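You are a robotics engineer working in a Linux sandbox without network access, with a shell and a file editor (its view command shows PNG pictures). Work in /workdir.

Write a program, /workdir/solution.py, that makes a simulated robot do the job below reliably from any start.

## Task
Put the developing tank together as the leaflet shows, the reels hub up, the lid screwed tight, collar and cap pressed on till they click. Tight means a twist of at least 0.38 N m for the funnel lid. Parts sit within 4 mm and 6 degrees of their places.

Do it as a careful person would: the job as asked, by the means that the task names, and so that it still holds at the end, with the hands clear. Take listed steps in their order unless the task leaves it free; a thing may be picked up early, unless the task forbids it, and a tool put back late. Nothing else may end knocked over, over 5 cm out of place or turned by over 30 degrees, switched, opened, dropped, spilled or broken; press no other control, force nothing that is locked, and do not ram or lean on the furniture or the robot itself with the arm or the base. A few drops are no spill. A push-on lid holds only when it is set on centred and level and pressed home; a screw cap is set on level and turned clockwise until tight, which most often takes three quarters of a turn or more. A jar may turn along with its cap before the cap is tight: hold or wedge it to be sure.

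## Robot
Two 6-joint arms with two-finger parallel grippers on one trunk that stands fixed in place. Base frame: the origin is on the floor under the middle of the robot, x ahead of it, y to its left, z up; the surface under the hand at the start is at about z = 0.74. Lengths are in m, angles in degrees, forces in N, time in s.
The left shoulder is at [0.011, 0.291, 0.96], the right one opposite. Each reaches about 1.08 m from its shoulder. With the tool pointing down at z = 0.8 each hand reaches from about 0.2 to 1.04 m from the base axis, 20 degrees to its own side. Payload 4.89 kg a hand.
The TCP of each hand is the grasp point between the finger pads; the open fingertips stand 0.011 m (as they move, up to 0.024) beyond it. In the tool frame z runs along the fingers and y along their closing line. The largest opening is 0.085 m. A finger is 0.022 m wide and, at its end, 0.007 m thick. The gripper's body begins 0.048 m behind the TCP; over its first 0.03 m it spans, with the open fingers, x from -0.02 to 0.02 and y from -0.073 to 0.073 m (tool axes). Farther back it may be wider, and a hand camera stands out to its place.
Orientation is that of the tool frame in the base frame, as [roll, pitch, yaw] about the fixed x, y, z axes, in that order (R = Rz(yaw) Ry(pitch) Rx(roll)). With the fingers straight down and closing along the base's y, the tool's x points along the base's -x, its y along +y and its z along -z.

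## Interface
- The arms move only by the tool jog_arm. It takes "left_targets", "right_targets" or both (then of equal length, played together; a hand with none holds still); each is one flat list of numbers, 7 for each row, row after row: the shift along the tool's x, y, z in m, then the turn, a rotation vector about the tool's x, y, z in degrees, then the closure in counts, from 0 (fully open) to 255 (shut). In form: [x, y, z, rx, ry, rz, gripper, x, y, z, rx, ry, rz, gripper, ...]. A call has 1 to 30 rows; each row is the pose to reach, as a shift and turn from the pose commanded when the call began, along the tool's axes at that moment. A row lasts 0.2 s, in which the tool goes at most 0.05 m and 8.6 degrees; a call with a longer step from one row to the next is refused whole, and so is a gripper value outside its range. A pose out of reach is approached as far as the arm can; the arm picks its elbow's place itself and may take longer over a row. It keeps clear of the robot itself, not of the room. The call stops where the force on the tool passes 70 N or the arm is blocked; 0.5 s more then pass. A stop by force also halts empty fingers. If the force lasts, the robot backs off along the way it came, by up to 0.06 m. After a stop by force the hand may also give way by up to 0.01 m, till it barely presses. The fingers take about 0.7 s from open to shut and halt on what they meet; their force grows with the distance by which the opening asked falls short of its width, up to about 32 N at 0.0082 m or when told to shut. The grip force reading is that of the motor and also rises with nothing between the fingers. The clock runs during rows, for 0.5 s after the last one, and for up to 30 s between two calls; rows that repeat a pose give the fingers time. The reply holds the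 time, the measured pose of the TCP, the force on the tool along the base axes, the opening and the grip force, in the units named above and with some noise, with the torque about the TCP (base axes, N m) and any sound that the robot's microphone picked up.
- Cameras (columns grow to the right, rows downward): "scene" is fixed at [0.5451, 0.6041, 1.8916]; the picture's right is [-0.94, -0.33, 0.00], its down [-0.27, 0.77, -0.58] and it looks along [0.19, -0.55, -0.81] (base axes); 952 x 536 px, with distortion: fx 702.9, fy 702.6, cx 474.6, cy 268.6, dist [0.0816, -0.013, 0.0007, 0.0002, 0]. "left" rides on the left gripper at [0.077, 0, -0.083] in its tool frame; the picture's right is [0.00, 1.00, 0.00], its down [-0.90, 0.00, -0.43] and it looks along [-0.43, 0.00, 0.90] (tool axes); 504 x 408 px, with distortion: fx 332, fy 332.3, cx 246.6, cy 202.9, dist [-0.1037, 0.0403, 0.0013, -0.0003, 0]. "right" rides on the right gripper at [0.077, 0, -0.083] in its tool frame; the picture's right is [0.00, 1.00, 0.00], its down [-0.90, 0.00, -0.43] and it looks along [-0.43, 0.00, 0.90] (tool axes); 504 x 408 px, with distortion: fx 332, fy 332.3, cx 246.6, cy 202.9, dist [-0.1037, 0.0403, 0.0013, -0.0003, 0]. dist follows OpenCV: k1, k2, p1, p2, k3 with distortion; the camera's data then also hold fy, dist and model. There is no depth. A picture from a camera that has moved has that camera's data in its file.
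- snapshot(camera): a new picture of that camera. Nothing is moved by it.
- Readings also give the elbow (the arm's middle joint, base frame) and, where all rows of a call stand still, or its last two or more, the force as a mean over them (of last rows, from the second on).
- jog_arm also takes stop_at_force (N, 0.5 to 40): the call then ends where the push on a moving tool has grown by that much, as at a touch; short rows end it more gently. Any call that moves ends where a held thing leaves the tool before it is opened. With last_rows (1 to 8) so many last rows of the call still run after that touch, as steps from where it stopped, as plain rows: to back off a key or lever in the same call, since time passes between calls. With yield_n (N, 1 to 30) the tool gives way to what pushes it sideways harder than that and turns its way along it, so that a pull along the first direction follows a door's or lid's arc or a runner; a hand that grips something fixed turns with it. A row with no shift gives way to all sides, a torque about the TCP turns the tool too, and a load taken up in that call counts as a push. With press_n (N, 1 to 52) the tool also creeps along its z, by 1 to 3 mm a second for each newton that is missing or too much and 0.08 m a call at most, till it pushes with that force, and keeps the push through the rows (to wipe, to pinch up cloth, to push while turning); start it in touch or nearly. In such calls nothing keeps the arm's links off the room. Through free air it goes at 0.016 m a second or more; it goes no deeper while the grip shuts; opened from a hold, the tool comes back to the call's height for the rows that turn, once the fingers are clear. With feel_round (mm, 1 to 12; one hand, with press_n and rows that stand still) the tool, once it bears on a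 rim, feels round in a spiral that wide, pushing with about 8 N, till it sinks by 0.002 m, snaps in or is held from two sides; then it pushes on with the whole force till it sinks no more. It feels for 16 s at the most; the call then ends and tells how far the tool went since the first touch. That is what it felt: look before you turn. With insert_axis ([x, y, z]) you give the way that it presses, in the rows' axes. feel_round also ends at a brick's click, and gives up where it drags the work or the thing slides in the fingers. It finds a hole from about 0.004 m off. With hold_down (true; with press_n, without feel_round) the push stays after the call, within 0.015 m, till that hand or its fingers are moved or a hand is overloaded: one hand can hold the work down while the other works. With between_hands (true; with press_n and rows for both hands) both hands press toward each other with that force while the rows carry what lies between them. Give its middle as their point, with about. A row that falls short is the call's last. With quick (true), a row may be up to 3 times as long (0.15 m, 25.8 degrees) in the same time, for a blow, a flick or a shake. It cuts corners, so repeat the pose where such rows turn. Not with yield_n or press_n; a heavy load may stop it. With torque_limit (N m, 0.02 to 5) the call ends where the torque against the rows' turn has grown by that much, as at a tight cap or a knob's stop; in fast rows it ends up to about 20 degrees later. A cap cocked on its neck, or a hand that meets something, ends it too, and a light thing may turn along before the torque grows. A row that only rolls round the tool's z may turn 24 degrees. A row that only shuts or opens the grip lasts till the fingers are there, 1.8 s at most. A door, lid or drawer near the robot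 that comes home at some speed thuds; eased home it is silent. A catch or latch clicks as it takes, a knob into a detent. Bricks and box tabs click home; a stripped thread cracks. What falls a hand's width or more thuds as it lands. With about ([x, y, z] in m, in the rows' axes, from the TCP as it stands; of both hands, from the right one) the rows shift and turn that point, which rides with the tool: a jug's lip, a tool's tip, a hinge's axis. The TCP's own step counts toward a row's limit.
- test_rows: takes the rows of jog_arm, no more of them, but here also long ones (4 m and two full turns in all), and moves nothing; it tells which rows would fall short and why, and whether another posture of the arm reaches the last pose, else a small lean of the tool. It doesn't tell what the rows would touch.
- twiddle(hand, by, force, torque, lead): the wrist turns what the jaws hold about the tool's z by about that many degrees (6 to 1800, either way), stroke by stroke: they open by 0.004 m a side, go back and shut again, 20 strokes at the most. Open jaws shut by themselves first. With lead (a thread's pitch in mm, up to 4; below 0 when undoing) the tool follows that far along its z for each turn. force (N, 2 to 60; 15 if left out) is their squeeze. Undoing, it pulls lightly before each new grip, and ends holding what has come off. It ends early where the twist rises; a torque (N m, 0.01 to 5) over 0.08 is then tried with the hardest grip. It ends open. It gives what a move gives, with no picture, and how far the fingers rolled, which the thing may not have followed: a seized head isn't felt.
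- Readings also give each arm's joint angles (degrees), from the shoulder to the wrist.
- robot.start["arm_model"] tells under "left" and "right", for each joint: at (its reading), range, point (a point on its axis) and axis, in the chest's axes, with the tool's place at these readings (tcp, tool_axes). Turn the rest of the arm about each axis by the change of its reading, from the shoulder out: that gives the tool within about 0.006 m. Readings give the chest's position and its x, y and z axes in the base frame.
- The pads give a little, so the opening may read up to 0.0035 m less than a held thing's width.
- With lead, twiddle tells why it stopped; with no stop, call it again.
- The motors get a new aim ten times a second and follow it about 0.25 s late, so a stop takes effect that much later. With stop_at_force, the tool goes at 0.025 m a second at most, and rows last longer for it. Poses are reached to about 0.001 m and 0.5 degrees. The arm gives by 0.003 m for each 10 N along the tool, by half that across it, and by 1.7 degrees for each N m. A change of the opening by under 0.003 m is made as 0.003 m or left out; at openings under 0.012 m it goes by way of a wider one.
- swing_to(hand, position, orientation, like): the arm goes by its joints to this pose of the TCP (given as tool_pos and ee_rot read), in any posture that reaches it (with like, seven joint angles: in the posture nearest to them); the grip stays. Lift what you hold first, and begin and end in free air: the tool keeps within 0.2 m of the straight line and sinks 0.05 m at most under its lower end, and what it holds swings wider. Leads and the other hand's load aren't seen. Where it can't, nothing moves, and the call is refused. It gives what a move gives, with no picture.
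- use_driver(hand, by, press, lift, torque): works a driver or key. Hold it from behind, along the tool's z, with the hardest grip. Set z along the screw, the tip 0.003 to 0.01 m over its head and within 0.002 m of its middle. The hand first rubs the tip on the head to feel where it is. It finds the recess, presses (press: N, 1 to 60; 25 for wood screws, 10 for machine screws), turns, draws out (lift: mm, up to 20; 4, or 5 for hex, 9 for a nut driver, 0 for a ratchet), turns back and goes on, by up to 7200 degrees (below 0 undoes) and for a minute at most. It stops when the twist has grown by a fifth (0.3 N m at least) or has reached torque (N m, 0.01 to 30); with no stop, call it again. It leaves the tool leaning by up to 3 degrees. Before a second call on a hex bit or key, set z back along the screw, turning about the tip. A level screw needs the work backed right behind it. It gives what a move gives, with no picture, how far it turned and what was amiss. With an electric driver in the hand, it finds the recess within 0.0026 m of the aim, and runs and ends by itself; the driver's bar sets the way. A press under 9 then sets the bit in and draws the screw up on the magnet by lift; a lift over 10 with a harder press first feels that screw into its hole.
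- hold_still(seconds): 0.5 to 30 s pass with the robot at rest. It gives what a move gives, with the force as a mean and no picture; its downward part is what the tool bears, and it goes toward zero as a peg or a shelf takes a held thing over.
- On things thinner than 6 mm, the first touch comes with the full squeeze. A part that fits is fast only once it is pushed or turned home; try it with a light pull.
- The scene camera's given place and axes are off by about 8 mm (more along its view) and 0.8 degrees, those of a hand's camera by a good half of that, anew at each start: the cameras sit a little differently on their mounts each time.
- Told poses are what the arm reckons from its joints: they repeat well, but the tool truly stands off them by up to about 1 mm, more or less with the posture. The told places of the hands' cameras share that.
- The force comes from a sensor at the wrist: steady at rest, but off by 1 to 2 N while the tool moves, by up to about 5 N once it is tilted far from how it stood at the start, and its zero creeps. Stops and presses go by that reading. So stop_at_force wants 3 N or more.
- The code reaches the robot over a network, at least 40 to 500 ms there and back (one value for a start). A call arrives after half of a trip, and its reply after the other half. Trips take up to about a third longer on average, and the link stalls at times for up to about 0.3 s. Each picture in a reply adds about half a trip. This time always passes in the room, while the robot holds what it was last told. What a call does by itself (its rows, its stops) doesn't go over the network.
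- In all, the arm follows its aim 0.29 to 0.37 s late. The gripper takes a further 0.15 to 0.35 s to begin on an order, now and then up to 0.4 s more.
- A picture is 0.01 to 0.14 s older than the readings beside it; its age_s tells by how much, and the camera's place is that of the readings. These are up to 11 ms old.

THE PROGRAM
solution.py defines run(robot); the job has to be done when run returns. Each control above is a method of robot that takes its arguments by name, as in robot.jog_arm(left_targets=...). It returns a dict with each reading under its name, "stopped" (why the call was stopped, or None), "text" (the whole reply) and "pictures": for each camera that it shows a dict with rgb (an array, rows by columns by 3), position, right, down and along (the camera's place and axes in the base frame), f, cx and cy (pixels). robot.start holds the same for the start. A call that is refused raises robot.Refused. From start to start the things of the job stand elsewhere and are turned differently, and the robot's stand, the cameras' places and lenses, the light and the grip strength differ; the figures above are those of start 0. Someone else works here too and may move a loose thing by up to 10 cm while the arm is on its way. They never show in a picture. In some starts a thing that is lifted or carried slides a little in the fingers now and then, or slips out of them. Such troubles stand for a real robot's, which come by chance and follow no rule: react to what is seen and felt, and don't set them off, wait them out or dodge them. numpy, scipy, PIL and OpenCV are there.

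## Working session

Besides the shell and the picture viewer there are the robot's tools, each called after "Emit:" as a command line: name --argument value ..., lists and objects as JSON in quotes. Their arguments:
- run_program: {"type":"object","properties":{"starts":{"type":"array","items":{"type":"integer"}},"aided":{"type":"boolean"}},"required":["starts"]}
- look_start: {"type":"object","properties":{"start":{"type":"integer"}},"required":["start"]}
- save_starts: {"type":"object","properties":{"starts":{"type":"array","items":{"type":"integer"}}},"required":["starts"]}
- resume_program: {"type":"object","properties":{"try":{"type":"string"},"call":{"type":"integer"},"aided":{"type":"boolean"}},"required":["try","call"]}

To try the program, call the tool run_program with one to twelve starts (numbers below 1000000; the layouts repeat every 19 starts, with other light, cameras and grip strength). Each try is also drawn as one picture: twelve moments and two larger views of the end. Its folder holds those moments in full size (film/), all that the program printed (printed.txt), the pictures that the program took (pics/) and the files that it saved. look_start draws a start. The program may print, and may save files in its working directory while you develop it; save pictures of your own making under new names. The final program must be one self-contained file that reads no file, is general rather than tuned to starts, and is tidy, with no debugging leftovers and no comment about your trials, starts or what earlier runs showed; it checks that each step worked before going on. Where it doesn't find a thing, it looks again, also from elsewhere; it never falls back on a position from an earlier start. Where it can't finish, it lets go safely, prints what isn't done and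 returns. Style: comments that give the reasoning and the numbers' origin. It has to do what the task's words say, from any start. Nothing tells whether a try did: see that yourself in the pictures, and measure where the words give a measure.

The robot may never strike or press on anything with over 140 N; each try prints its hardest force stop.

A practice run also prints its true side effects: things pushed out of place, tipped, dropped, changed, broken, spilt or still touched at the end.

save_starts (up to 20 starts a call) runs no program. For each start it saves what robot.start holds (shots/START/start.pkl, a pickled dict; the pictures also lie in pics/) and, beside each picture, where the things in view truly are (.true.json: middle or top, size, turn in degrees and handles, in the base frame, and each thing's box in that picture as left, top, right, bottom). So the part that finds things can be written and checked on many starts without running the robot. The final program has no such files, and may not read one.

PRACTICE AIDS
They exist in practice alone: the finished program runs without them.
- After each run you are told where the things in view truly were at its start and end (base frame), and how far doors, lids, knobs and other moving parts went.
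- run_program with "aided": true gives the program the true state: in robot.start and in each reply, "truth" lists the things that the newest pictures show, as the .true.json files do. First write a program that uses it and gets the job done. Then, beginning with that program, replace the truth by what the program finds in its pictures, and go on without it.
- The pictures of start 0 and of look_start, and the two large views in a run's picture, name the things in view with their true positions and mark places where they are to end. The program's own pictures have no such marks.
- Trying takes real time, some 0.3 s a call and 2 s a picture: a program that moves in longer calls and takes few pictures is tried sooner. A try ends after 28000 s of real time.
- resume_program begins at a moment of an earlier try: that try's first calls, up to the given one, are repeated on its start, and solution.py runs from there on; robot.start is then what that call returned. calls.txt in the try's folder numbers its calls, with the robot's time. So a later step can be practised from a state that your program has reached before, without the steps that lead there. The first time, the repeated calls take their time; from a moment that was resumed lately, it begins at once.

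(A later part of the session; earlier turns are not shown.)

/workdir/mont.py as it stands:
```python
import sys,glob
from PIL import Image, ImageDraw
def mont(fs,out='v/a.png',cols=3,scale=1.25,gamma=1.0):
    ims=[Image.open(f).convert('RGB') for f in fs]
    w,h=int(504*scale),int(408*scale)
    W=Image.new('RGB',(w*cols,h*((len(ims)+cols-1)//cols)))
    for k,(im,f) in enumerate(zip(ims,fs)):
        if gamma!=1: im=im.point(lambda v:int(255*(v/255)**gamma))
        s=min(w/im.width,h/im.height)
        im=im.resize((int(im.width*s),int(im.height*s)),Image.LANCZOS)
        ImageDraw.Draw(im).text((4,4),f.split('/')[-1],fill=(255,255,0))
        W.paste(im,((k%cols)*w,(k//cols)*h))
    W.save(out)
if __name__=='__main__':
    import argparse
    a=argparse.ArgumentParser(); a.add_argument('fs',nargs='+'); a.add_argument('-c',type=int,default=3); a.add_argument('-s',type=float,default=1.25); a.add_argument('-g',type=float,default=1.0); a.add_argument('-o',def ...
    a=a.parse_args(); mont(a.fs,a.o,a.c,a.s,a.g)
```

View /workdir/v/a.png

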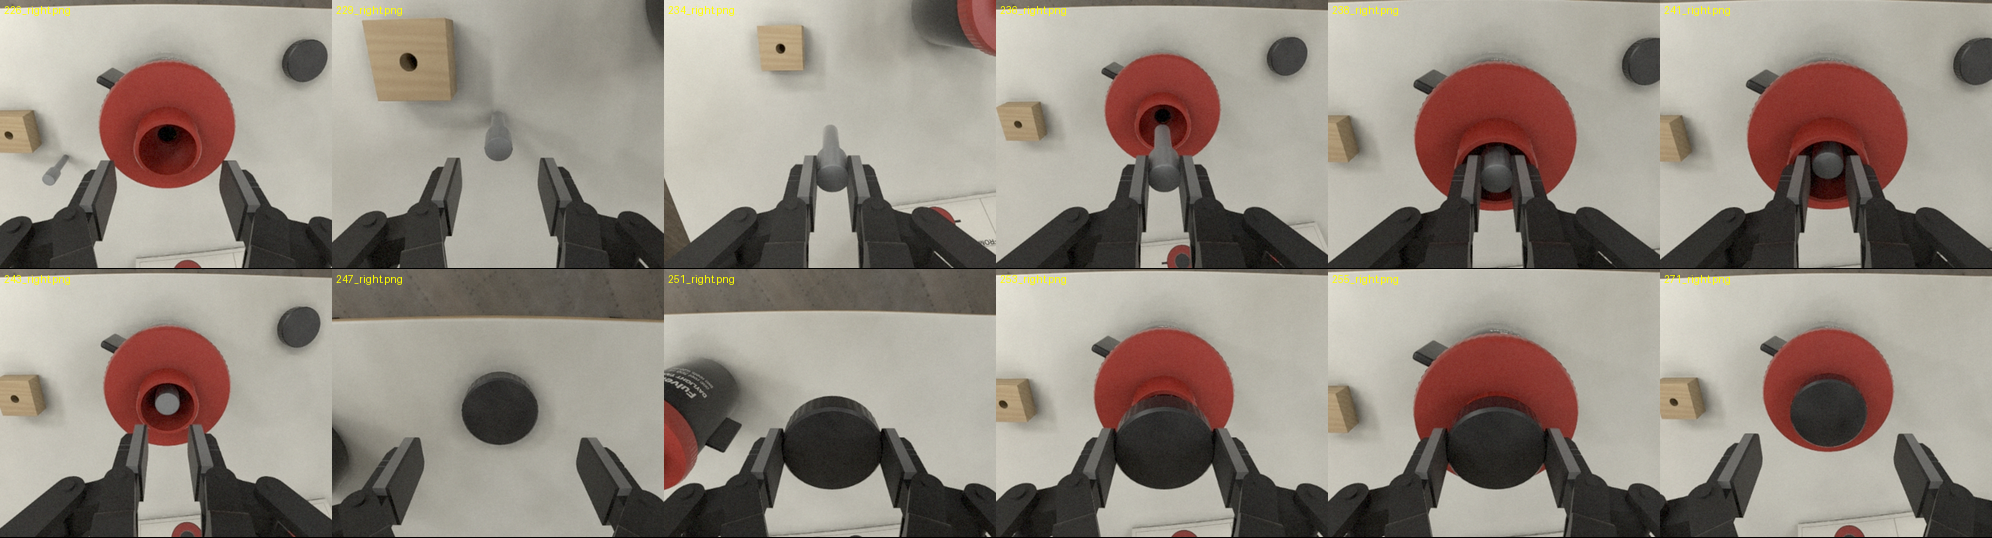

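```bash
cd /workdir
cat > dev/p1_arm.py <<'EOF'
import cv2
import numpy as np
from scipy.optimize import least_squares
from scipy.spatial.transform import Rotation

TABLE = 0.74
UP = np.array([0.0, 0.0, 1.0])
FULL_OPEN = 0.0853


def unit(v):
    return v / np.maximum(np.linalg.norm(v, axis=-1, keepdims=True), 1e-12)


def turn(rotvec):
    return Rotation.from_rotvec(rotvec).as_matrix()


def tool_axes(yaw, pitch):
    """Tool frame with a level closing line.  At yaw 0, pitch 0 the fingers point down and the
    camera looks ahead; a positive pitch swings the fingers towards where the camera looks."""
    cy, sy = np.cos(np.radians(yaw)), np.sin(np.radians(yaw))
    cp, sp = np.cos(np.radians(pitch)), np.sin(np.radians(pitch))
    return np.array([[-cy * cp, -sy, cy * sp], [-sy * cp, cy, sy * sp], [-sp, 0.0, -cp]])


def pose(p, yaw, pitch=0.0):
    return np.array([p[0], p[1], p[2], yaw, pitch], float)


def tip_length(opening):
    """How far the fingertips stand beyond the TCP: they swing on 57 mm links, from 11 mm when
    open to 24 mm when shut."""
    return 0.0113 + 0.057 * (np.cos(np.arcsin(opening / 0.114 - 0.087)) - 0.75)


class Arm:
    """One arm: its readings, its reach and its moves."""

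    def __init__(self, robot, side):
        self.robot, self.side = robot, side
        self.sign = 1.0 if side == "left" else -1.0
        model = robot.start["arm_model"][side]
        point = np.array(model["point"]) + robot.start["chest position"]
        across = np.array(model["axis"][1])
        self.base = point[0]
        flat = point - np.outer((point - self.base) @ across, across)
        self.upper, self.fore = np.linalg.norm(flat[3] - flat[1]), np.linalg.norm(flat[4] - flat[3])
        self.offset = abs((point[5] - self.base) @ across)
        tcp = np.array(model["tcp"]) + robot.start["chest position"]
        self.hand = (tcp - point[5]) @ model["tool_axes"][2]
        self.wrist = np.linalg.norm(np.cross(tcp - point[5], model["tool_axes"][2]))
        self.closure = 0
        self.heard = ""
        self.take(robot.start)

    def take(self, reply):
        """Keep this arm's readings of a reply."""
        side = self.side
        self.p = np.array(reply[side + "_tool_pos"])
        self.R = Rotation.from_euler("xyz", reply[side + "_ee_rot"], degrees=True).as_matrix()
        self.force = np.array(reply[side + "_ft_force"])
        self.torque = np.array(reply[side + "_torque"])
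        self.opening = reply[side + "_opening"]
        self.stopped = reply["stopped"]
        self.heard += str(reply.get("heard", ""))
        # The yaw is kept unwrapped, on the same side of the wrist's end stops as the last joint.
        yaw = np.degrees(np.arctan2(-self.R[0, 1], self.R[1, 1]))
        joints = reply[side + "_joint angles"]
        about = self.sign * (joints[6] - joints[0])
        yaw += 360 * np.round((about - yaw) / 360)
        self.pose = pose(self.p, yaw, np.degrees(np.arctan2(-self.R[2, 0], -self.R[2, 2])))

    def links(self, q):
        """Where the arm's joints lie at a pose: (elbow, forearm's end, wrist 1, wrist 2), the
        share of the arm's full stretch that it takes, and the last joint's angle."""
        R = tool_axes(q[3], q[4])
        wrist2 = q[:3] - self.hand * R[:, 2]
        d = wrist2 - self.base
        plane = np.arctan2(d[1], d[0]) + self.sign * np.arcsin(self.offset / np.hypot(d[0], d[1]))
        out = np.array([np.cos(plane), np.sin(plane), 0.0])
        across = np.array([-out[1], out[0], 0.0])
        fifth = unit(np.cross(R[:, 2], across))
        wrist1 = wrist2 - self.wrist * fifth
        end = wrist1 + self.sign * self.offset * across
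        span = np.linalg.norm(end - self.base)
        along = (end - self.base) / span
        a = (span ** 2 + self.upper ** 2 - self.fore ** 2) / (2 * span)
        elbow = self.base + a * along + np.sqrt(max(self.upper ** 2 - a * a, 0)) * np.cross(along, across)
        roll = np.degrees(np.arctan2(-fifth @ R[:, 1], -fifth @ R[:, 0]))
        roll += 360 * np.round((q[3] - np.degrees(plane) - roll) / 360)
        return np.array([elbow, end, wrist1, wrist2]), span / (self.upper + self.fore), roll

    def reaches(self, q):
        """At 99.2 % of the full stretch the elbow is still bent by 14 degrees; the last joint
        ends at 175 degrees."""
        _, stretch, roll = self.links(q)
        return stretch <= 0.992 and abs(roll) <= 170

    def jog(self, rows, **options):
        """Rows of (shift, turn in degrees) in the tool's axes, with the present closure."""
        flat = [float(v) for row in rows for v in (*row, self.closure)]
        self.take(self.robot.jog_arm(**{self.side + "_targets": flat}, **options))
        log(self, options)
        return not self.stopped

    def follow(self, path, step=0.04, **options):
        """Go through these poses; False if the move was stopped.  The rows count from the
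        measured pose, so no error is carried from one move to the next."""
        dense, last = [], self.pose
        for q in path:
            d = q - last
            count = int(np.ceil(max(np.linalg.norm(d[:3]) / step, np.hypot(d[3], d[4]) / 7.5, 1e-6)))
            dense += [last + d * i / count for i in range(1, count + 1)]
            last = q
        for start in range(0, len(dense), 29):
            rows = [np.r_[self.R.T @ (q[:3] - self.p),
                          Rotation.from_matrix(self.R.T @ tool_axes(q[3], q[4])).as_rotvec(degrees=True)]
                    for q in dense[start:start + 29]]
            if not self.jog(rows, **options):
                return False
        return True

    def settle(self, q):
        """Go to a near pose and trim what the joints' friction leaves (up to 1 mm)."""
        for _ in range(4):
            if not self.follow([q], step=0.02):
                return False
            if np.linalg.norm(self.p - q[:3]) < 0.0004:
                break
        return True

    def grip(self, opening):
        """Set the fingers' opening; 0 shuts them with the full force."""
        self.closure = int(np.clip(round(255 * (1 - opening / FULL_OPEN)), 0, 255))
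        self.jog([np.zeros(6)])

    def picture(self):
        return self.robot.snapshot(camera=self.side)["pictures"][self.side]
EOF
cat > dev/dbg.py <<'EOF'

np.set_printoptions(precision=4, suppress=True, linewidth=200)
def log(a, o):
    print('   ', a.side[0], a.pose.round(4), 'F', a.force, 'T', a.torque, 'op', a.opening, o or '', (a.stopped or '')[:110], a.heard)
EOF
cat > dev/e10.py <<'EOF'
import pickle
def run(robot):
    arms=[Arm(robot,'left'),Arm(robot,'right')]
    print([(a.base,a.upper,a.fore,a.offset,a.hand,a.wrist) for a in arms])
    for a in arms: a.follow([pose((.55,a.sign*.55,1.1),0)])
    out=[]
    for a in arms:
        s=a.sign
        for x,y,z,yaw in ((.68,.45,1.09,0),(.84,.36,1.03,-95),(.68,.10,1.09,0),(.76,.06,1.02,65)):
            q=pose((x,s*y,z),s*yaw)
            print(a.links(q)[1:], a.reaches(q))
            a.follow([q]); a.settle(q)
            r=robot.snapshot(camera=a.side)
            out.append(dict(side=a.side,pic=r['pictures'][a.side],p=a.p,R=a.R,opening=a.opening,truth=r.get('truth')))
        a.follow([pose((.55,a.sign*.55,1.1),0)])
    pickle.dump(out,open('views.pkl','wb'))
EOF
cat dev/p1_arm.py dev/dbg.py dev/e10.py > solution.py
```

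```text
(no output)
```

Emit:
run_program --starts '[0,4,12,15,17,18]' --aided true

```text
start 0: the program ran to its end; ended at 60 s after 43 calls; force stops 0; side effects: none; picture: runs/011_start0/film.png
truly, at the start (base frame, m): developing tank middle [0.739, -0.211, 0.813], turned 2.0 degrees; centre column middle [0.999, -0.111, 0.807], turned -41.0 degrees; film reel middle [0.832, -0.001, 0.767], turned -129.0 degrees; film reel middle [0.791, 0.171, 0.767], turned 11.0 degrees; stirring rod middle [0.885, -0.162, 0.773], turned 125.0 degrees; reel collar middle [0.715, 0.027, 0.746], turned 151.0 degrees; funnel lid middle [0.973, -0.274, 0.762], turned 17.0 degrees; tank cap middle [0.695, -0.064, 0.748], turned -34.0 degrees; rod holder middle [0.77, -0.39, 0.755], turned -90.0 degrees
truly, at the end (base frame, m): developing tank middle [0.739, -0.211, 0.813], turned 2.0 degrees; centre column middle [0.999, -0.111, 0.807], turned -41.0 degrees; film reel middle [0.832, -0.001, 0.767], turned -129.0 degrees; film reel middle [0.791, 0.171, 0.767], turned 11.0 degrees; stirring rod middle [0.885, -0.162, 0.773], turned 125.0 degrees; reel collar middle [0.715, 0.027, 0.746], turned 151.0 degrees; funnel lid middle [0.973, -0.274, 0.762], turned 17.0 degrees; tank cap middle [0.695, -0.064, 0.748], turned -34.0 degrees; rod holder middle [0.77, -0.39, 0.755], turned -90.0 degrees
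 T [-0.06  0.14  0.01] op 0.0853   
    l [0.6803 0.0997 1.0897 0.0007 0.2   ] F [ 1.4  0.4 -0.3] T [-0.06  0.17  0.02] op 0.0853   
    l [ 0.68    0.1003  1.0894 -0.     -0.3   ] F [ 1.2 -0.3  0.3] T [0.04 0.17 0.01] op 0.0853   
    l [0.6804 0.0993 1.0908 0.0007 0.2   ] F [ 0.4  0.4 -0.7] T [-0.08  0.06  0.  ] op 0.0853   
(np.float64(0.9061387198541705), np.float64(82.41273124641538)) True
    l [ 0.7597  0.0598  1.0201 65.1997 -0.2   ] F [0.4 0.3 0.1] T [-0.06  0.05  0.  ] op 0.0853   
    l [ 0.7601  0.0601  1.0201 64.5995  0.1   ] F [ 0.1 -0.1  0.1] T [0.01 0.   0.01] op 0.0853   
    l [0.5478 0.5499 1.0997 0.299  0.2   ] F [ 0.9 -0.3  0. ] T [ 0.03  0.09 -0.02] op 0.0853   
(np.float64(0.7690680520572385), np.float64(15.231765563923746)) True
    r [ 0.6799 -0.4493  1.0885  0.0003 -0.2   ] F [ 0.  -0.4  0. ] T [ 0.03 -0.01 -0.01] op 0.0853   
    r [ 0.6803 -0.4506  1.0905  0.     -0.    ] F [ 0.  -0.5  0.2] T [ 0.07  0.   -0.02] op 0.0853   
    r [ 0.6803 -0.4506  1.0905  0.     -0.    ] F [-0.1 -0.5 -0.4] T [ 0.07 -0.02 -0.02] op 0.0853   
    r [ 0.6798 -0.4494  1.0893  0.     -0.    ] F [-0.1 -0.3  0.1] T [ 0.04 -0.02 -0.01] op 0.0853   
    r [ 0.6798 -0.4495  1.0893  0.     -0.    ] F [-0.1  0.  -0.1] T [ 0.01 -0.01 -0.02] op 0.0853   
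(np.float64(0.905711325261155), np.float64(100.4610554402896)) True
    r [ 0.8398 -0.3607  1.0306 95.1    -0.    ] F [ 0.  -0.3  0.1] T [ 0.02 -0.01  0.01] op 0.0853   
    r [ 0.8404 -0.3594  1.0306 94.9998  0.1   ] F [-0.1 -0.2 -0.3] T [0.01 0.   0.  ] op 0.0853   
    r [ 0.8398 -0.3609  1.0294 94.8995 -0.1   ] F [-0.1 -0.5 -0.3] T [0.06 0.   0.  ] op 0.0853   
    r [ 0.8402 -0.3595  1.0299 94.9998  0.1   ] F [-0.2 -0.3  0.4] T [ 0.03 -0.04 -0.01] op 0.0853   
    r [ 0.8406 -0.3605  1.0302 94.8998  0.1   ] F [-0.3 -0.1  0.2] T [ 0.01 -0.04  0.02] op 0.0853   
(np.float64(0.8485167095484137), np.float64(-16.226981287735867)) True
    r [ 0.6792 -0.0996  1.0886  0.1986  0.2   ] F [ 0.1 -0.3 -0.4] T [0.05 0.01 0.01] op 0.0853   
    r [ 0.6803 -0.0998  1.0901 -0.2     0.    ] F [ 0.1 -0.4  0.1] T [0.06 0.   0.  ] op 0.0853   
(np.float64(0.9060916828428386), np.float64(-82.41469366732882)) True
    r [  0.7589  -0.0602   1.0195 -64.7     -0.    ] F [-0.2 -0.4  0.4] T [ 0.04 -0.04 -0.03] op 0.0853   
    r [  0.7602  -0.06     1.0199 -65.3     -0.    ] F [-0.2 -0.5  0.1] T [ 0.05 -0.04 -0.01] op 0.0853   
    r [ 0.5505 -0.5507  1.1018  0.0005 -0.3   ] F [ 0.2 -0.3 -0.2] T [ 0.01  0.03 -0.01] op 0.0853

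start 4: the program ran to its end; ended at 62 s after 45 calls; force stops 0; side effects: none; picture: runs/011_start4/film.png
truly, at the start (base frame, m): developing tank middle [0.81, -0.008, 0.813], turned -13.0 degrees; centre column middle [0.741, 0.339, 0.807], turned -42.0 degrees; film reel middle [0.797, 0.214, 0.767], turned 92.0 degrees; film reel middle [0.974, 0.151, 0.767], turned 20.0 degrees; stirring rod middle [0.708, -0.171, 0.773], turned 61.0 degrees; reel collar middle [0.943, -0.029, 0.746], turned 120.0 degrees; funnel lid middle [0.895, -0.222, 0.762], turned 17.0 degrees; tank cap middle [0.91, -0.434, 0.748], turned 95.0 degrees; rod holder middle [0.82, -0.34, 0.755], turned -90.0 degrees
truly, at the end (base frame, m): developing tank middle [0.81, -0.008, 0.813], turned -13.0 degrees; centre column middle [0.741, 0.339, 0.807], turned -42.0 degrees; film reel middle [0.797, 0.214, 0.767], turned 92.0 degrees; film reel middle [0.974, 0.151, 0.767], turned 20.0 degrees; stirring rod middle [0.708, -0.171, 0.773], turned 61.0 degrees; reel collar middle [0.943, -0.029, 0.746], turned 120.0 degrees; funnel lid middle [0.895, -0.222, 0.762], turned 17.0 degrees; tank cap middle [0.91, -0.434, 0.748], turned 95.0 degrees
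65.1997  0.1   ] F [-0.1  0.7 -0.7] T [-0.09 -0.01  0.  ] op 0.0852   
    l [ 0.7603  0.06    1.0196 64.7005  0.1   ] F [0.3 0.7 0.1] T [-0.1   0.04  0.01] op 0.0852   
    l [ 0.7603  0.06    1.0199 65.101  -0.3   ] F [0.1 0.3 0. ] T [-0.03  0.03  0.  ] op 0.0852   
    l [ 0.5502  0.5505  1.1022 -0.4    -0.2   ] F [-0.2 -0.1  0.2] T [ 0.03 -0.04  0.  ] op 0.0852   
(np.float64(0.7687135692977255), np.float64(15.250406430055783)) True
    r [ 0.6801 -0.4491  1.09    0.0003 -0.2   ] F [-0.7  0.1  0.5] T [-0.03 -0.13 -0.01] op 0.0852   
    r [ 0.6797 -0.4505  1.09   -0.0014  0.4   ] F [0.  0.  0.1] T [0. 0. 0.] op 0.0852   
    r [ 0.6797 -0.4505  1.09    0.     -0.1   ] F [-0.7  0.5  0.1] T [-0.08 -0.09  0.01] op 0.0852   
    r [ 0.6799 -0.4496  1.0901  0.     -0.1   ] F [-0.8  0.6  0.4] T [-0.1  -0.12  0.  ] op 0.0852   
    r [ 0.6808 -0.4499  1.09    0.     -0.1   ] F [-1.  -0.2  1.1] T [ 0.02 -0.16  0.02] op 0.0852   
(np.float64(0.9053594469250212), np.float64(100.47344996167955)) True
    r [ 0.8401 -0.3603  1.0297 95.1     0.    ] F [-0.7 -0.4  0.3] T [ 0.02 -0.09  0.  ] op 0.0852   
    r [ 0.8398 -0.3603  1.031  94.9979  0.2   ] F [-0.6  0.4  0.9] T [-0.09 -0.1  -0.01] op 0.0852   
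    r [ 0.8399 -0.3601  1.0299 95.     -0.    ] F [-0.9  0.6  0.3] T [-0.09 -0.15 -0.01] op 0.0852   
(np.float64(0.848138041883385), np.float64(-16.219594695552775)) True
    r [ 0.6801 -0.099   1.0898 -0.1993 -0.2   ] F [-0.7  0.3  0.3] T [-0.04 -0.11  0.  ] op 0.0852   
    r [ 0.6805 -0.1006  1.0904  0.301   0.3   ] F [-0.2 -0.7  0.2] T [ 0.08 -0.05  0.  ] op 0.0852   
    r [ 0.6802 -0.0993  1.0902 -0.3    -0.    ] F [-1.1 -0.4  0.6] T [ 0.04 -0.17 -0.03] op 0.0852   
    r [ 0.6798 -0.1001  1.0901  0.1984 -0.3   ] F [-0.4  0.1  1.2] T [-0.03 -0.06  0.  ] op 0.0852   
(np.float64(0.9057222073549536), np.float64(-82.40851070341989)) True
    r [  0.7599  -0.0603   1.0199 -64.9997   0.2   ] F [-1.  -0.2  1. ] T [ 0.03 -0.19 -0.02] op 0.0852   
    r [  0.7598  -0.0605   1.0194 -65.0997   0.2   ] F [-0.9 -0.1  0.8] T [ 0.02 -0.14  0.  ] op 0.0852   
    r [  0.7605  -0.0597   1.0201 -64.999   -0.2   ] F [-0.5  0.2  1.3] T [-0.03 -0.09 -0.01] op 0.0852   
    r [  0.7605  -0.0599   1.02   -65.0997   0.2   ] F [ 0.3 -0.4  1.1] T [ 0.06  0.03 -0.01] op 0.0852   
    r [  0.7592  -0.0603   1.0202 -65.0993  -0.2   ] F [ 0.  -0.7  0.9] T [ 0.09  0.   -0.01] op 0.0852   
    r [ 0.5514 -0.5508  1.0981  0.3005  0.3   ] F [-0.1 -0.2  0.9] T [ 0.02  0.   -0.01] op 0.0852

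start 12: the program ran to its end; ended at 62 s after 47 calls; force stops 0; side effects: none; picture: runs/011_start12/film.png
truly, at the start (base frame, m): developing tank middle [0.897, -0.117, 0.813], turned 19.0 degrees; centre column middle [0.908, 0.066, 0.807], turned 50.0 degrees; film reel middle [0.901, 0.336, 0.767], turned 144.0 degrees; film reel middle [0.703, 0.097, 0.767], turned 137.0 degrees; stirring rod middle [0.86, -0.4, 0.773], turned 45.0 degrees; reel collar middle [0.827, 0.008, 0.746], turned -20.0 degrees; funnel lid middle [0.855, -0.278, 0.762], turned -75.0 degrees; tank cap middle [0.713, -0.147, 0.748], turned -32.0 degrees; rod holder middle [0.819, -0.398, 0.755], turned -99.0 degrees
truly, at the end (base frame, m): developing tank middle [0.897, -0.117, 0.813], turned 19.0 degrees; centre column middle [0.908, 0.066, 0.807], turned 50.0 degrees; film reel middle [0.901, 0.336, 0.767], turned 144.0 degrees; film reel middle [0.703, 0.097, 0.767], turned 137.0 degrees; stirring rod middle [0.86, -0.4, 0.773], turned 45.0 degrees; reel collar middle [0.827, 0.008, 0.746], turned -20.0 degrees; funnel lid middle [0.855, -0.278, 0.762], turned -75.0 degrees; tank cap middle [0.713, -0.147, 0.748], turned -32.0 degrees
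598  0.0604  1.0197 65.3     0.1   ] F [ 0.  -0.3  0.2] T [0.03 0.01 0.  ] op 0.0851   
    l [ 0.7599  0.0598  1.0202 65.299  -0.6   ] F [-0.2  0.3  0.2] T [-0.05 -0.02  0.  ] op 0.0851   
    l [ 0.5522  0.5507  1.1005 -0.3     0.4   ] F [-0.3 -0.3  0.1] T [ 0.05 -0.06  0.01] op 0.0851   
(np.float64(0.7686877657646035), np.float64(15.241933769269833)) True
    r [ 0.6799 -0.4496  1.0892  0.0003 -0.2   ] F [ 0.1 -1.   0.5] T [ 0.14  0.   -0.01] op 0.0851   
    r [ 0.6799 -0.4496  1.0904 -0.1     0.    ] F [ 0.2 -1.2 -0.1] T [ 0.16  0.04 -0.01] op 0.0851   
    r [ 0.6801 -0.4508  1.0902 -0.1     0.    ] F [ 0.4 -0.8  0.1] T [ 0.11  0.07 -0.01] op 0.0851   
    r [ 0.6797 -0.4501  1.0904  0.     -0.    ] F [ 0.3 -1.1  0.6] T [ 0.16  0.04 -0.01] op 0.0851   
    r [ 0.6809 -0.4494  1.0894  0.     -0.    ] F [ 0.  -1.1  0.2] T [ 0.16 -0.01  0.  ] op 0.0851   
(np.float64(0.9053577541550651), np.float64(100.46655970493006)) True
    r [ 0.8392 -0.3595  1.03   95.3998 -0.1   ] F [ 0.7 -0.3  0.5] T [0.03 0.11 0.  ] op 0.0851   
    r [ 0.8403 -0.3606  1.0304 94.8    -0.    ] F [-0.2 -0.6  0. ] T [ 0.06 -0.02  0.  ] op 0.0851   
    r [ 0.8399 -0.3595  1.0293 94.7998 -0.1   ] F [ 0.5  0.  -0.1] T [-0.01  0.07  0.01] op 0.0851   
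    r [ 0.8403 -0.3603  1.0307 95.3    -0.1   ] F [ 0.3 -0.1  0.3] T [0.01 0.02 0.01] op 0.0851   
    r [ 0.8399 -0.3594  1.0296 94.8007  0.4   ] F [ 0.1 -0.2  0.2] T [0.02 0.01 0.  ] op 0.0851   
(np.float64(0.848167075292381), np.float64(-16.22705565871728)) True
    r [ 0.6786 -0.1001  1.0891  0.1986  0.2   ] F [ 1.2 -0.3  0.1] T [0.03 0.17 0.  ] op 0.0851   
    r [ 0.6812 -0.1007  1.09   -0.2     0.    ] F [ 0.9 -0.1 -0.1] T [ 0.01  0.13 -0.01] op 0.0851   
    r [ 0.6799 -0.0999  1.0901 -0.2     0.    ] F [ 0.4 -0.1  0. ] T [0.   0.06 0.  ] op 0.0851   
(np.float64(0.9057651037442357), np.float64(-82.4150524925692)) True
    r [  0.7594  -0.0597   1.0201 -64.6003   0.2   ] F [ 0.6 -0.2  0.5] T [0.03 0.09 0.  ] op 0.0851   
    r [  0.7603  -0.0595   1.0201 -65.2     -0.3   ] F [ 0.5 -0.3  0.1] T [0.03 0.07 0.  ] op 0.0851   
    r [  0.7595  -0.0609   1.0202 -65.2003   0.2   ] F [ 0.5 -0.2  0.7] T [0.02 0.07 0.01] op 0.0851   
    r [  0.7603  -0.0594   1.0192 -64.7003   0.2   ] F [ 0.5 -0.1 -0.3] T [0.   0.06 0.  ] op 0.0851   
    r [  0.7602  -0.0596   1.0202 -65.2     -0.3   ] F [ 0.2 -1.   0.4] T [0.12 0.03 0.  ] op 0.0851   
    r [ 0.5505 -0.5513  1.1006  0.201   0.3   ] F [0.4 0.  0.5] T [-0.01  0.07  0.  ] op 0.0851

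start 15: the program ran to its end; ended at 62 s after 47 calls; force stops 0; side effects: none; picture: runs/011_start15/film.png
truly, at the start (base frame, m): developing tank middle [0.76, 0.169, 0.813], turned -148.0 degrees; centre column middle [0.696, 0.447, 0.807], turned 49.0 degrees; film reel middle [1.088, 0.304, 0.767], turned -55.0 degrees; film reel middle [0.936, 0.178, 0.767], turned -119.0 degrees; stirring rod middle [0.847, -0.241, 0.773], turned -12.0 degrees; reel collar middle [0.956, 0.337, 0.746], turned -105.0 degrees; funnel lid middle [0.794, -0.043, 0.762], turned -116.0 degrees; tank cap middle [0.666, -0.099, 0.748], turned 104.0 degrees; rod holder middle [0.77, -0.24, 0.755], turned -90.0 degrees
truly, at the end (base frame, m): developing tank middle [0.76, 0.169, 0.813], turned -148.0 degrees; centre column middle [0.696, 0.447, 0.807], turned 49.0 degrees; film reel middle [1.088, 0.304, 0.767], turned -55.0 degrees; film reel middle [0.936, 0.178, 0.767], turned -119.0 degrees; stirring rod middle [0.847, -0.241, 0.773], turned -12.0 degrees; reel collar middle [0.956, 0.337, 0.746], turned -105.0 degrees; funnel lid middle [0.794, -0.043, 0.762], turned -116.0 degrees; tank cap middle [0.666, -0.099, 0.748], turned 104.0 degrees
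] F [ 0.3 -0.8 -0.2] T [ 0.12  0.04 -0.02] op 0.0853   
(np.float64(0.7689099118794869), np.float64(15.258692372197855)) True
    r [ 0.6805 -0.4493  1.0901  0.0003 -0.2   ] F [-0.6  0.3  0.5] T [-0.04 -0.09  0.  ] op 0.0853   
    r [ 0.6798 -0.4505  1.0901 -0.1    -0.    ] F [-0.5 -0.1  0.6] T [ 0.01 -0.07  0.01] op 0.0853   
    r [ 0.6798 -0.4505  1.0901 -0.1    -0.    ] F [-0.5 -0.1  0.6] T [ 0.01 -0.06  0.01] op 0.0853   
    r [ 0.6801 -0.4495  1.0892  0.     -0.    ] F [-0.5 -0.1  0.6] T [ 0.01 -0.07  0.01] op 0.0853   
    r [ 0.6801 -0.4496  1.0902  0.     -0.    ] F [-0.6  0.4  0.4] T [-0.05 -0.11  0.01] op 0.0853   
(np.float64(0.9055206264579639), np.float64(100.48019372277683)) True
    r [ 0.8396 -0.3593  1.031  95.     -0.3   ] F [-0.5 -0.2  0.5] T [ 0.02 -0.07  0.  ] op 0.0853   
    r [ 0.8403 -0.3609  1.0302 95.399   0.2   ] F [-0.7  0.4  0.6] T [-0.05 -0.1   0.01] op 0.0853   
    r [ 0.8395 -0.3594  1.0293 94.9003 -0.2   ] F [-0.3  0.   0.7] T [ 0.01 -0.04  0.02] op 0.0853   
    r [ 0.8406 -0.3598  1.0298 94.9    -0.    ] F [-0.5  0.   0.1] T [ 0.   -0.07  0.  ] op 0.0853   
    r [ 0.84   -0.3609  1.0301 94.899   0.2   ] F [-0.5  0.2  0.4] T [-0.04 -0.08  0.03] op 0.0853   
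(np.float64(0.8482752760517699), np.float64(-16.21229782263671)) True
    r [ 0.6798 -0.0994  1.0912 -0.0005  0.1   ] F [-0.3 -0.3  0. ] T [ 0.03 -0.06 -0.01] op 0.0853   
    r [ 0.6797 -0.1005  1.0896  0.0979 -0.3   ] F [-0.8  0.2  0.5] T [-0.03 -0.13  0.01] op 0.0853   
    r [ 0.6801 -0.0992  1.0895 -0.0005  0.1   ] F [0.  0.3 0.3] T [-0.04 -0.01  0.  ] op 0.0853   
    r [ 0.6795 -0.1007  1.0904  0.1007  0.2   ] F [-0.5  0.1  0.1] T [-0.02 -0.07  0.01] op 0.0853   
    r [ 0.6797 -0.0996  1.0899  0.0007 -0.4   ] F [-0.1  0.3  0.5] T [-0.04 -0.01  0.02] op 0.0853   
(np.float64(0.9058380654216325), np.float64(-82.40211383385781)) True
    r [  0.761   -0.0607   1.0209 -65.1005  -0.1   ] F [-0.6 -0.3  0.6] T [ 0.04 -0.1   0.  ] op 0.0853   
    r [  0.7603  -0.0594   1.0196 -65.       0.3   ] F [-0.7 -0.3  0.6] T [ 0.05 -0.1   0.03] op 0.0853   
    r [  0.7601  -0.0604   1.0197 -64.9993  -0.1   ] F [-0.4  0.2  0.3] T [-0.03 -0.08  0.01] op 0.0853   
    r [  0.7591  -0.06     1.0196 -65.0005  -0.1   ] F [-0.3  0.1  0.6] T [ 0.   -0.04  0.02] op 0.0853   
    r [  0.7606  -0.0603   1.0208 -65.0005  -0.1   ] F [-0.3 -0.1  0.6] T [ 0.01 -0.04  0.  ] op 0.0853   
    r [ 0.5493 -0.5493  1.1024  0.     -0.    ] F [-0.7  0.5  0.6] T [-0.05 -0.08  0.02] op 0.0853

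start 17: the program ran to its end; ended at 59 s after 47 calls; force stops 0; side effects: none; picture: runs/011_start17/film.png
truly, at the start (base frame, m): developing tank middle [0.92, 0.239, 0.813], turned 153.0 degrees; centre column middle [0.735, 0.026, 0.807], turned 168.0 degrees; film reel middle [0.717, 0.171, 0.767], turned -56.0 degrees; film reel middle [1.033, 0.058, 0.767], turned -91.0 degrees; stirring rod middle [0.69, -0.164, 0.773], turned -32.0 degrees; reel collar middle [1.009, 0.359, 0.746], turned 15.0 degrees; funnel lid middle [0.881, 0.072, 0.762], turned -6.0 degrees; tank cap middle [0.903, -0.04, 0.748], turned -92.0 degrees
truly, at the end (base frame, m): developing tank middle [0.92, 0.239, 0.813], turned 153.0 degrees; centre column middle [0.735, 0.026, 0.807], turned 168.0 degrees; film reel middle [0.717, 0.171, 0.767], turned -56.0 degrees; film reel middle [1.033, 0.058, 0.767], turned -91.0 degrees; stirring rod middle [0.69, -0.164, 0.773], turned -32.0 degrees; reel collar middle [1.009, 0.359, 0.746], turned 15.0 degrees; funnel lid middle [0.881, 0.072, 0.762], turned -6.0 degrees; tank cap middle [0.903, -0.04, 0.748], turned -92.0 degrees
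2   
    l [ 0.76    0.0604  1.0203 64.9998  0.1   ] F [-0.1  0.7  0.1] T [-0.11 -0.01  0.  ] op 0.0852   
    l [ 0.7602  0.0595  1.0191 64.8998  0.1   ] F [-0.1  0.6 -0.1] T [-0.1  -0.02  0.  ] op 0.0852   
    l [ 0.7591  0.0602  1.0202 64.899  -0.2   ] F [-0.1  0.6  0.1] T [-0.09 -0.04  0.01] op 0.0852   
    l [0.5483 0.5496 1.0989 0.1997 0.2   ] F [0.1 0.3 0.2] T [-0.03 -0.01  0.01] op 0.0852   
(np.float64(0.769081848618943), np.float64(15.257284478742637)) True
    r [ 0.6798 -0.4498  1.0897  0.     -0.1   ] F [ 0.1 -0.4 -0.4] T [0.05 0.01 0.  ] op 0.0852   
    r [ 0.6798 -0.4498  1.0896  0.     -0.    ] F [-0.1 -0.2 -0.2] T [ 0.03 -0.02 -0.01] op 0.0852   
    r [ 0.6802 -0.451   1.0908  0.     -0.    ] F [0.4 0.1 0. ] T [-0.01  0.06 -0.01] op 0.0852   
    r [ 0.6801 -0.4493  1.0899  0.     -0.    ] F [ 0.1 -0.4  0. ] T [0.05 0.02 0.  ] op 0.0852   
    r [ 0.6801 -0.4504  1.0898  0.     -0.    ] F [ 0.3 -0.4  0. ] T [ 0.05  0.05 -0.01] op 0.0852   
(np.float64(0.9057411452760983), np.float64(100.4815792238673)) True
    r [ 0.8402 -0.3597  1.0303 95.2    -0.2   ] F [ 0.1 -0.6  0.2] T [0.08 0.01 0.  ] op 0.0852   
    r [ 0.8401 -0.36    1.0303 94.6     0.3   ] F [-0.2 -0.3 -0.1] T [ 0.03 -0.04 -0.01] op 0.0852   
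(np.float64(0.8484422184336331), np.float64(-16.204467301663204)) True
    r [ 0.6782 -0.1008  1.0888 -0.1007  0.2   ] F [ 0.4 -0.4  0. ] T [ 0.07  0.07 -0.01] op 0.0852   
    r [ 0.6803 -0.0994  1.0897 -0.0007  0.2   ] F [ 0.5 -0.8 -0.3] T [0.11 0.07 0.  ] op 0.0852   
    r [ 0.6804 -0.1003  1.0902  0.5979 -0.4   ] F [ 0.4 -0.2  0. ] T [0.02 0.05 0.01] op 0.0852   
    r [ 0.6803 -0.1003  1.09   -0.1007  0.2   ] F [ 0.3 -0.4 -0.3] T [0.06 0.05 0.  ] op 0.0852   
    r [ 0.6798 -0.0995  1.09   -0.0995  0.1   ] F [ 0.3 -0.3 -0.4] T [0.05 0.05 0.  ] op 0.0852   
(np.float64(0.9060373049586121), np.float64(-82.39490766506864)) True
    r [  0.7592  -0.0607   1.0199 -65.1005   0.1   ] F [0. 0. 0.] T [0.   0.   0.01] op 0.0852   
    r [  0.7601  -0.0592   1.0202 -65.0007   0.2   ] F [-0.2 -0.6  0.1] T [ 0.1  -0.03  0.  ] op 0.0852   
    r [  0.7603  -0.0605   1.0201 -65.      -0.3   ] F [ 0.1 -0.5 -0.1] T [0.07 0.03 0.01] op 0.0852   
    r [  0.7603  -0.0606   1.0191 -65.0017  -0.2   ] F [ 0.2 -0.7  0.1] T [0.09 0.01 0.  ] op 0.0852   
    r [  0.759   -0.0596   1.0207 -65.0007   0.2   ] F [ 0.4 -0.7 -0.1] T [0.11 0.05 0.01] op 0.0852   
    r [ 0.5498 -0.5499  1.1006  0.0003  0.2   ] F [ 0.4 -0.2 -0.1] T [0.02 0.07 0.  ] op 0.0852

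start 18: the program ran to its end; ended at 64 s after 49 calls; force stops 0; side effects: none; picture: runs/011_start18/film.png
truly, at the start (base frame, m): developing tank middle [0.861, 0.069, 0.813], turned -60.0 degrees; centre column middle [1.025, 0.068, 0.807], turned -19.0 degrees; film reel middle [0.903, 0.319, 0.767], turned 143.0 degrees; film reel middle [0.723, 0.249, 0.767], turned 35.0 degrees; stirring rod middle [0.908, -0.284, 0.773], turned 48.0 degrees; reel collar middle [0.724, -0.102, 0.746], turned 48.0 degrees; funnel lid middle [0.881, -0.159, 0.762], turned 34.0 degrees; tank cap middle [1.056, -0.07, 0.748], turned -118.0 degrees; rod holder middle [0.82, -0.29, 0.755], turned -90.0 degrees
truly, at the end (base frame, m): developing tank middle [0.861, 0.069, 0.813], turned -60.0 degrees; centre column middle [1.025, 0.068, 0.807], turned -19.0 degrees; film reel middle [0.903, 0.319, 0.767], turned 143.0 degrees; film reel middle [0.723, 0.249, 0.767], turned 35.0 degrees; stirring rod middle [0.908, -0.284, 0.773], turned 48.0 degrees; reel collar middle [0.724, -0.102, 0.746], turned 48.0 degrees; funnel lid middle [0.881, -0.159, 0.762], turned 34.0 degrees; tank cap middle [1.056, -0.07, 0.748], turned -118.0 degrees
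993  0.2   ] F [0.3 0.4 0.2] T [-0.05  0.06 -0.01] op 0.0851   
    l [ 0.7599  0.0606  1.0207 65.1005 -0.3   ] F [-0.2  0.2  0.1] T [-0.04 -0.02 -0.01] op 0.0851   
    l [ 0.7604  0.0589  1.02   64.6986 -0.2   ] F [0.  0.3 0.4] T [-0.03  0.01  0.  ] op 0.0851   
    l [0.5474 0.5503 1.1003 0.4    0.2   ] F [-0.6  0.   0.4] T [ 0.03 -0.09 -0.01] op 0.0851   
(np.float64(0.768679399315358), np.float64(15.237011405005752)) True
    r [ 0.6796 -0.4493  1.0891 -0.1    -0.1   ] F [-0.8  0.1  0.3] T [-0.04 -0.09  0.01] op 0.0851   
    r [ 0.6799 -0.4506  1.0899 -0.1    -0.    ] F [-0.9 -0.1  0.2] T [-0.01 -0.08 -0.01] op 0.0851   
    r [ 0.6805 -0.4496  1.0909  0.4    -0.    ] F [-0.4  0.   0.7] T [ 0.   -0.03 -0.01] op 0.0851   
    r [ 0.6794 -0.4501  1.0898 -0.101   0.1   ] F [-0.3 -0.3  0. ] T [ 0.01 -0.03  0.02] op 0.0851   
    r [ 0.6798 -0.4496  1.0899 -0.1    -0.    ] F [-0.3  0.1  0.5] T [-0.03 -0.02  0.01] op 0.0851   
(np.float64(0.9053909164584588), np.float64(100.46393506767517)) True
    r [ 0.8401 -0.3596  1.03   95.2007  0.4   ] F [-0.7  0.   0.4] T [-0.01 -0.08 -0.01] op 0.0851   
    r [ 0.8402 -0.36    1.0299 95.1    -0.3   ] F [-0.7  0.3  0. ] T [-0.06 -0.08  0.  ] op 0.0851   
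(np.float64(0.8481638051975354), np.float64(-16.226874542899505)) True
    r [ 0.6802 -0.0996  1.0903 -0.2     0.4   ] F [-0.5 -0.1  0.2] T [ 0.02 -0.07  0.  ] op 0.0851   
    r [ 0.6806 -0.0998  1.0903 -0.1    -0.4   ] F [-0.1 -0.3  0.2] T [ 0.01  0.   -0.01] op 0.0851   
    r [ 0.6796 -0.1007  1.0896  0.3     0.2   ] F [-0.4  0.2  1.1] T [-0.04 -0.03 -0.03] op 0.0851   
    r [ 0.6801 -0.1001  1.0896 -0.2     0.1   ] F [-0.5 -0.2  0.4] T [ 0.01 -0.06 -0.02] op 0.0851   
    r [ 0.6801 -0.0999  1.0909 -0.2     0.1   ] F [-0.4 -0.4  0.2] T [ 0.05 -0.04 -0.01] op 0.0851   
(np.float64(0.9057884337850373), np.float64(-82.41474600606351)) True
    r [  0.7596  -0.0594   1.0194 -64.7979  -0.4   ] F [-0.1 -0.4  0.5] T [ 0.02  0.01 -0.01] op 0.0851   
    r [  0.7598  -0.0598   1.0192 -64.8003   0.2   ] F [-0.5  0.3  0.3] T [-0.04 -0.06 -0.01] op 0.0851   
    r [  0.76    -0.0594   1.0205 -65.3     -0.    ] F [-1.1  0.6  0.5] T [-0.09 -0.13  0.01] op 0.0851   
    r [  0.7594  -0.0609   1.0205 -64.8003   0.2   ] F [-0.3  0.2  0.4] T [-0.04 -0.02  0.  ] op 0.0851   
    r [  0.7598  -0.0597   1.0197 -65.1995  -0.1   ] F [-0.4  0.2  0.5] T [-0.04 -0.02 -0.01] op 0.0851   
    r [ 0.5508 -0.5506  1.0977  0.1007  0.1   ] F [0.3 0.2 0.4] T [-0.05  0.08  0.01] op 0.0851
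```

```bash
cd /workdir; ls runs/011_start17; python3 mont.py $(ls runs/011_start17/pics/*.png | tail -n 8) $(ls runs/011_start4/pics/*.png | tail -n 8 | sed -n '2p;3p;5p;8p') -c 4 -s 1
```

```text
calls.txt
film
film.png
pics
printed.txt
solution.py
views.pkl
```

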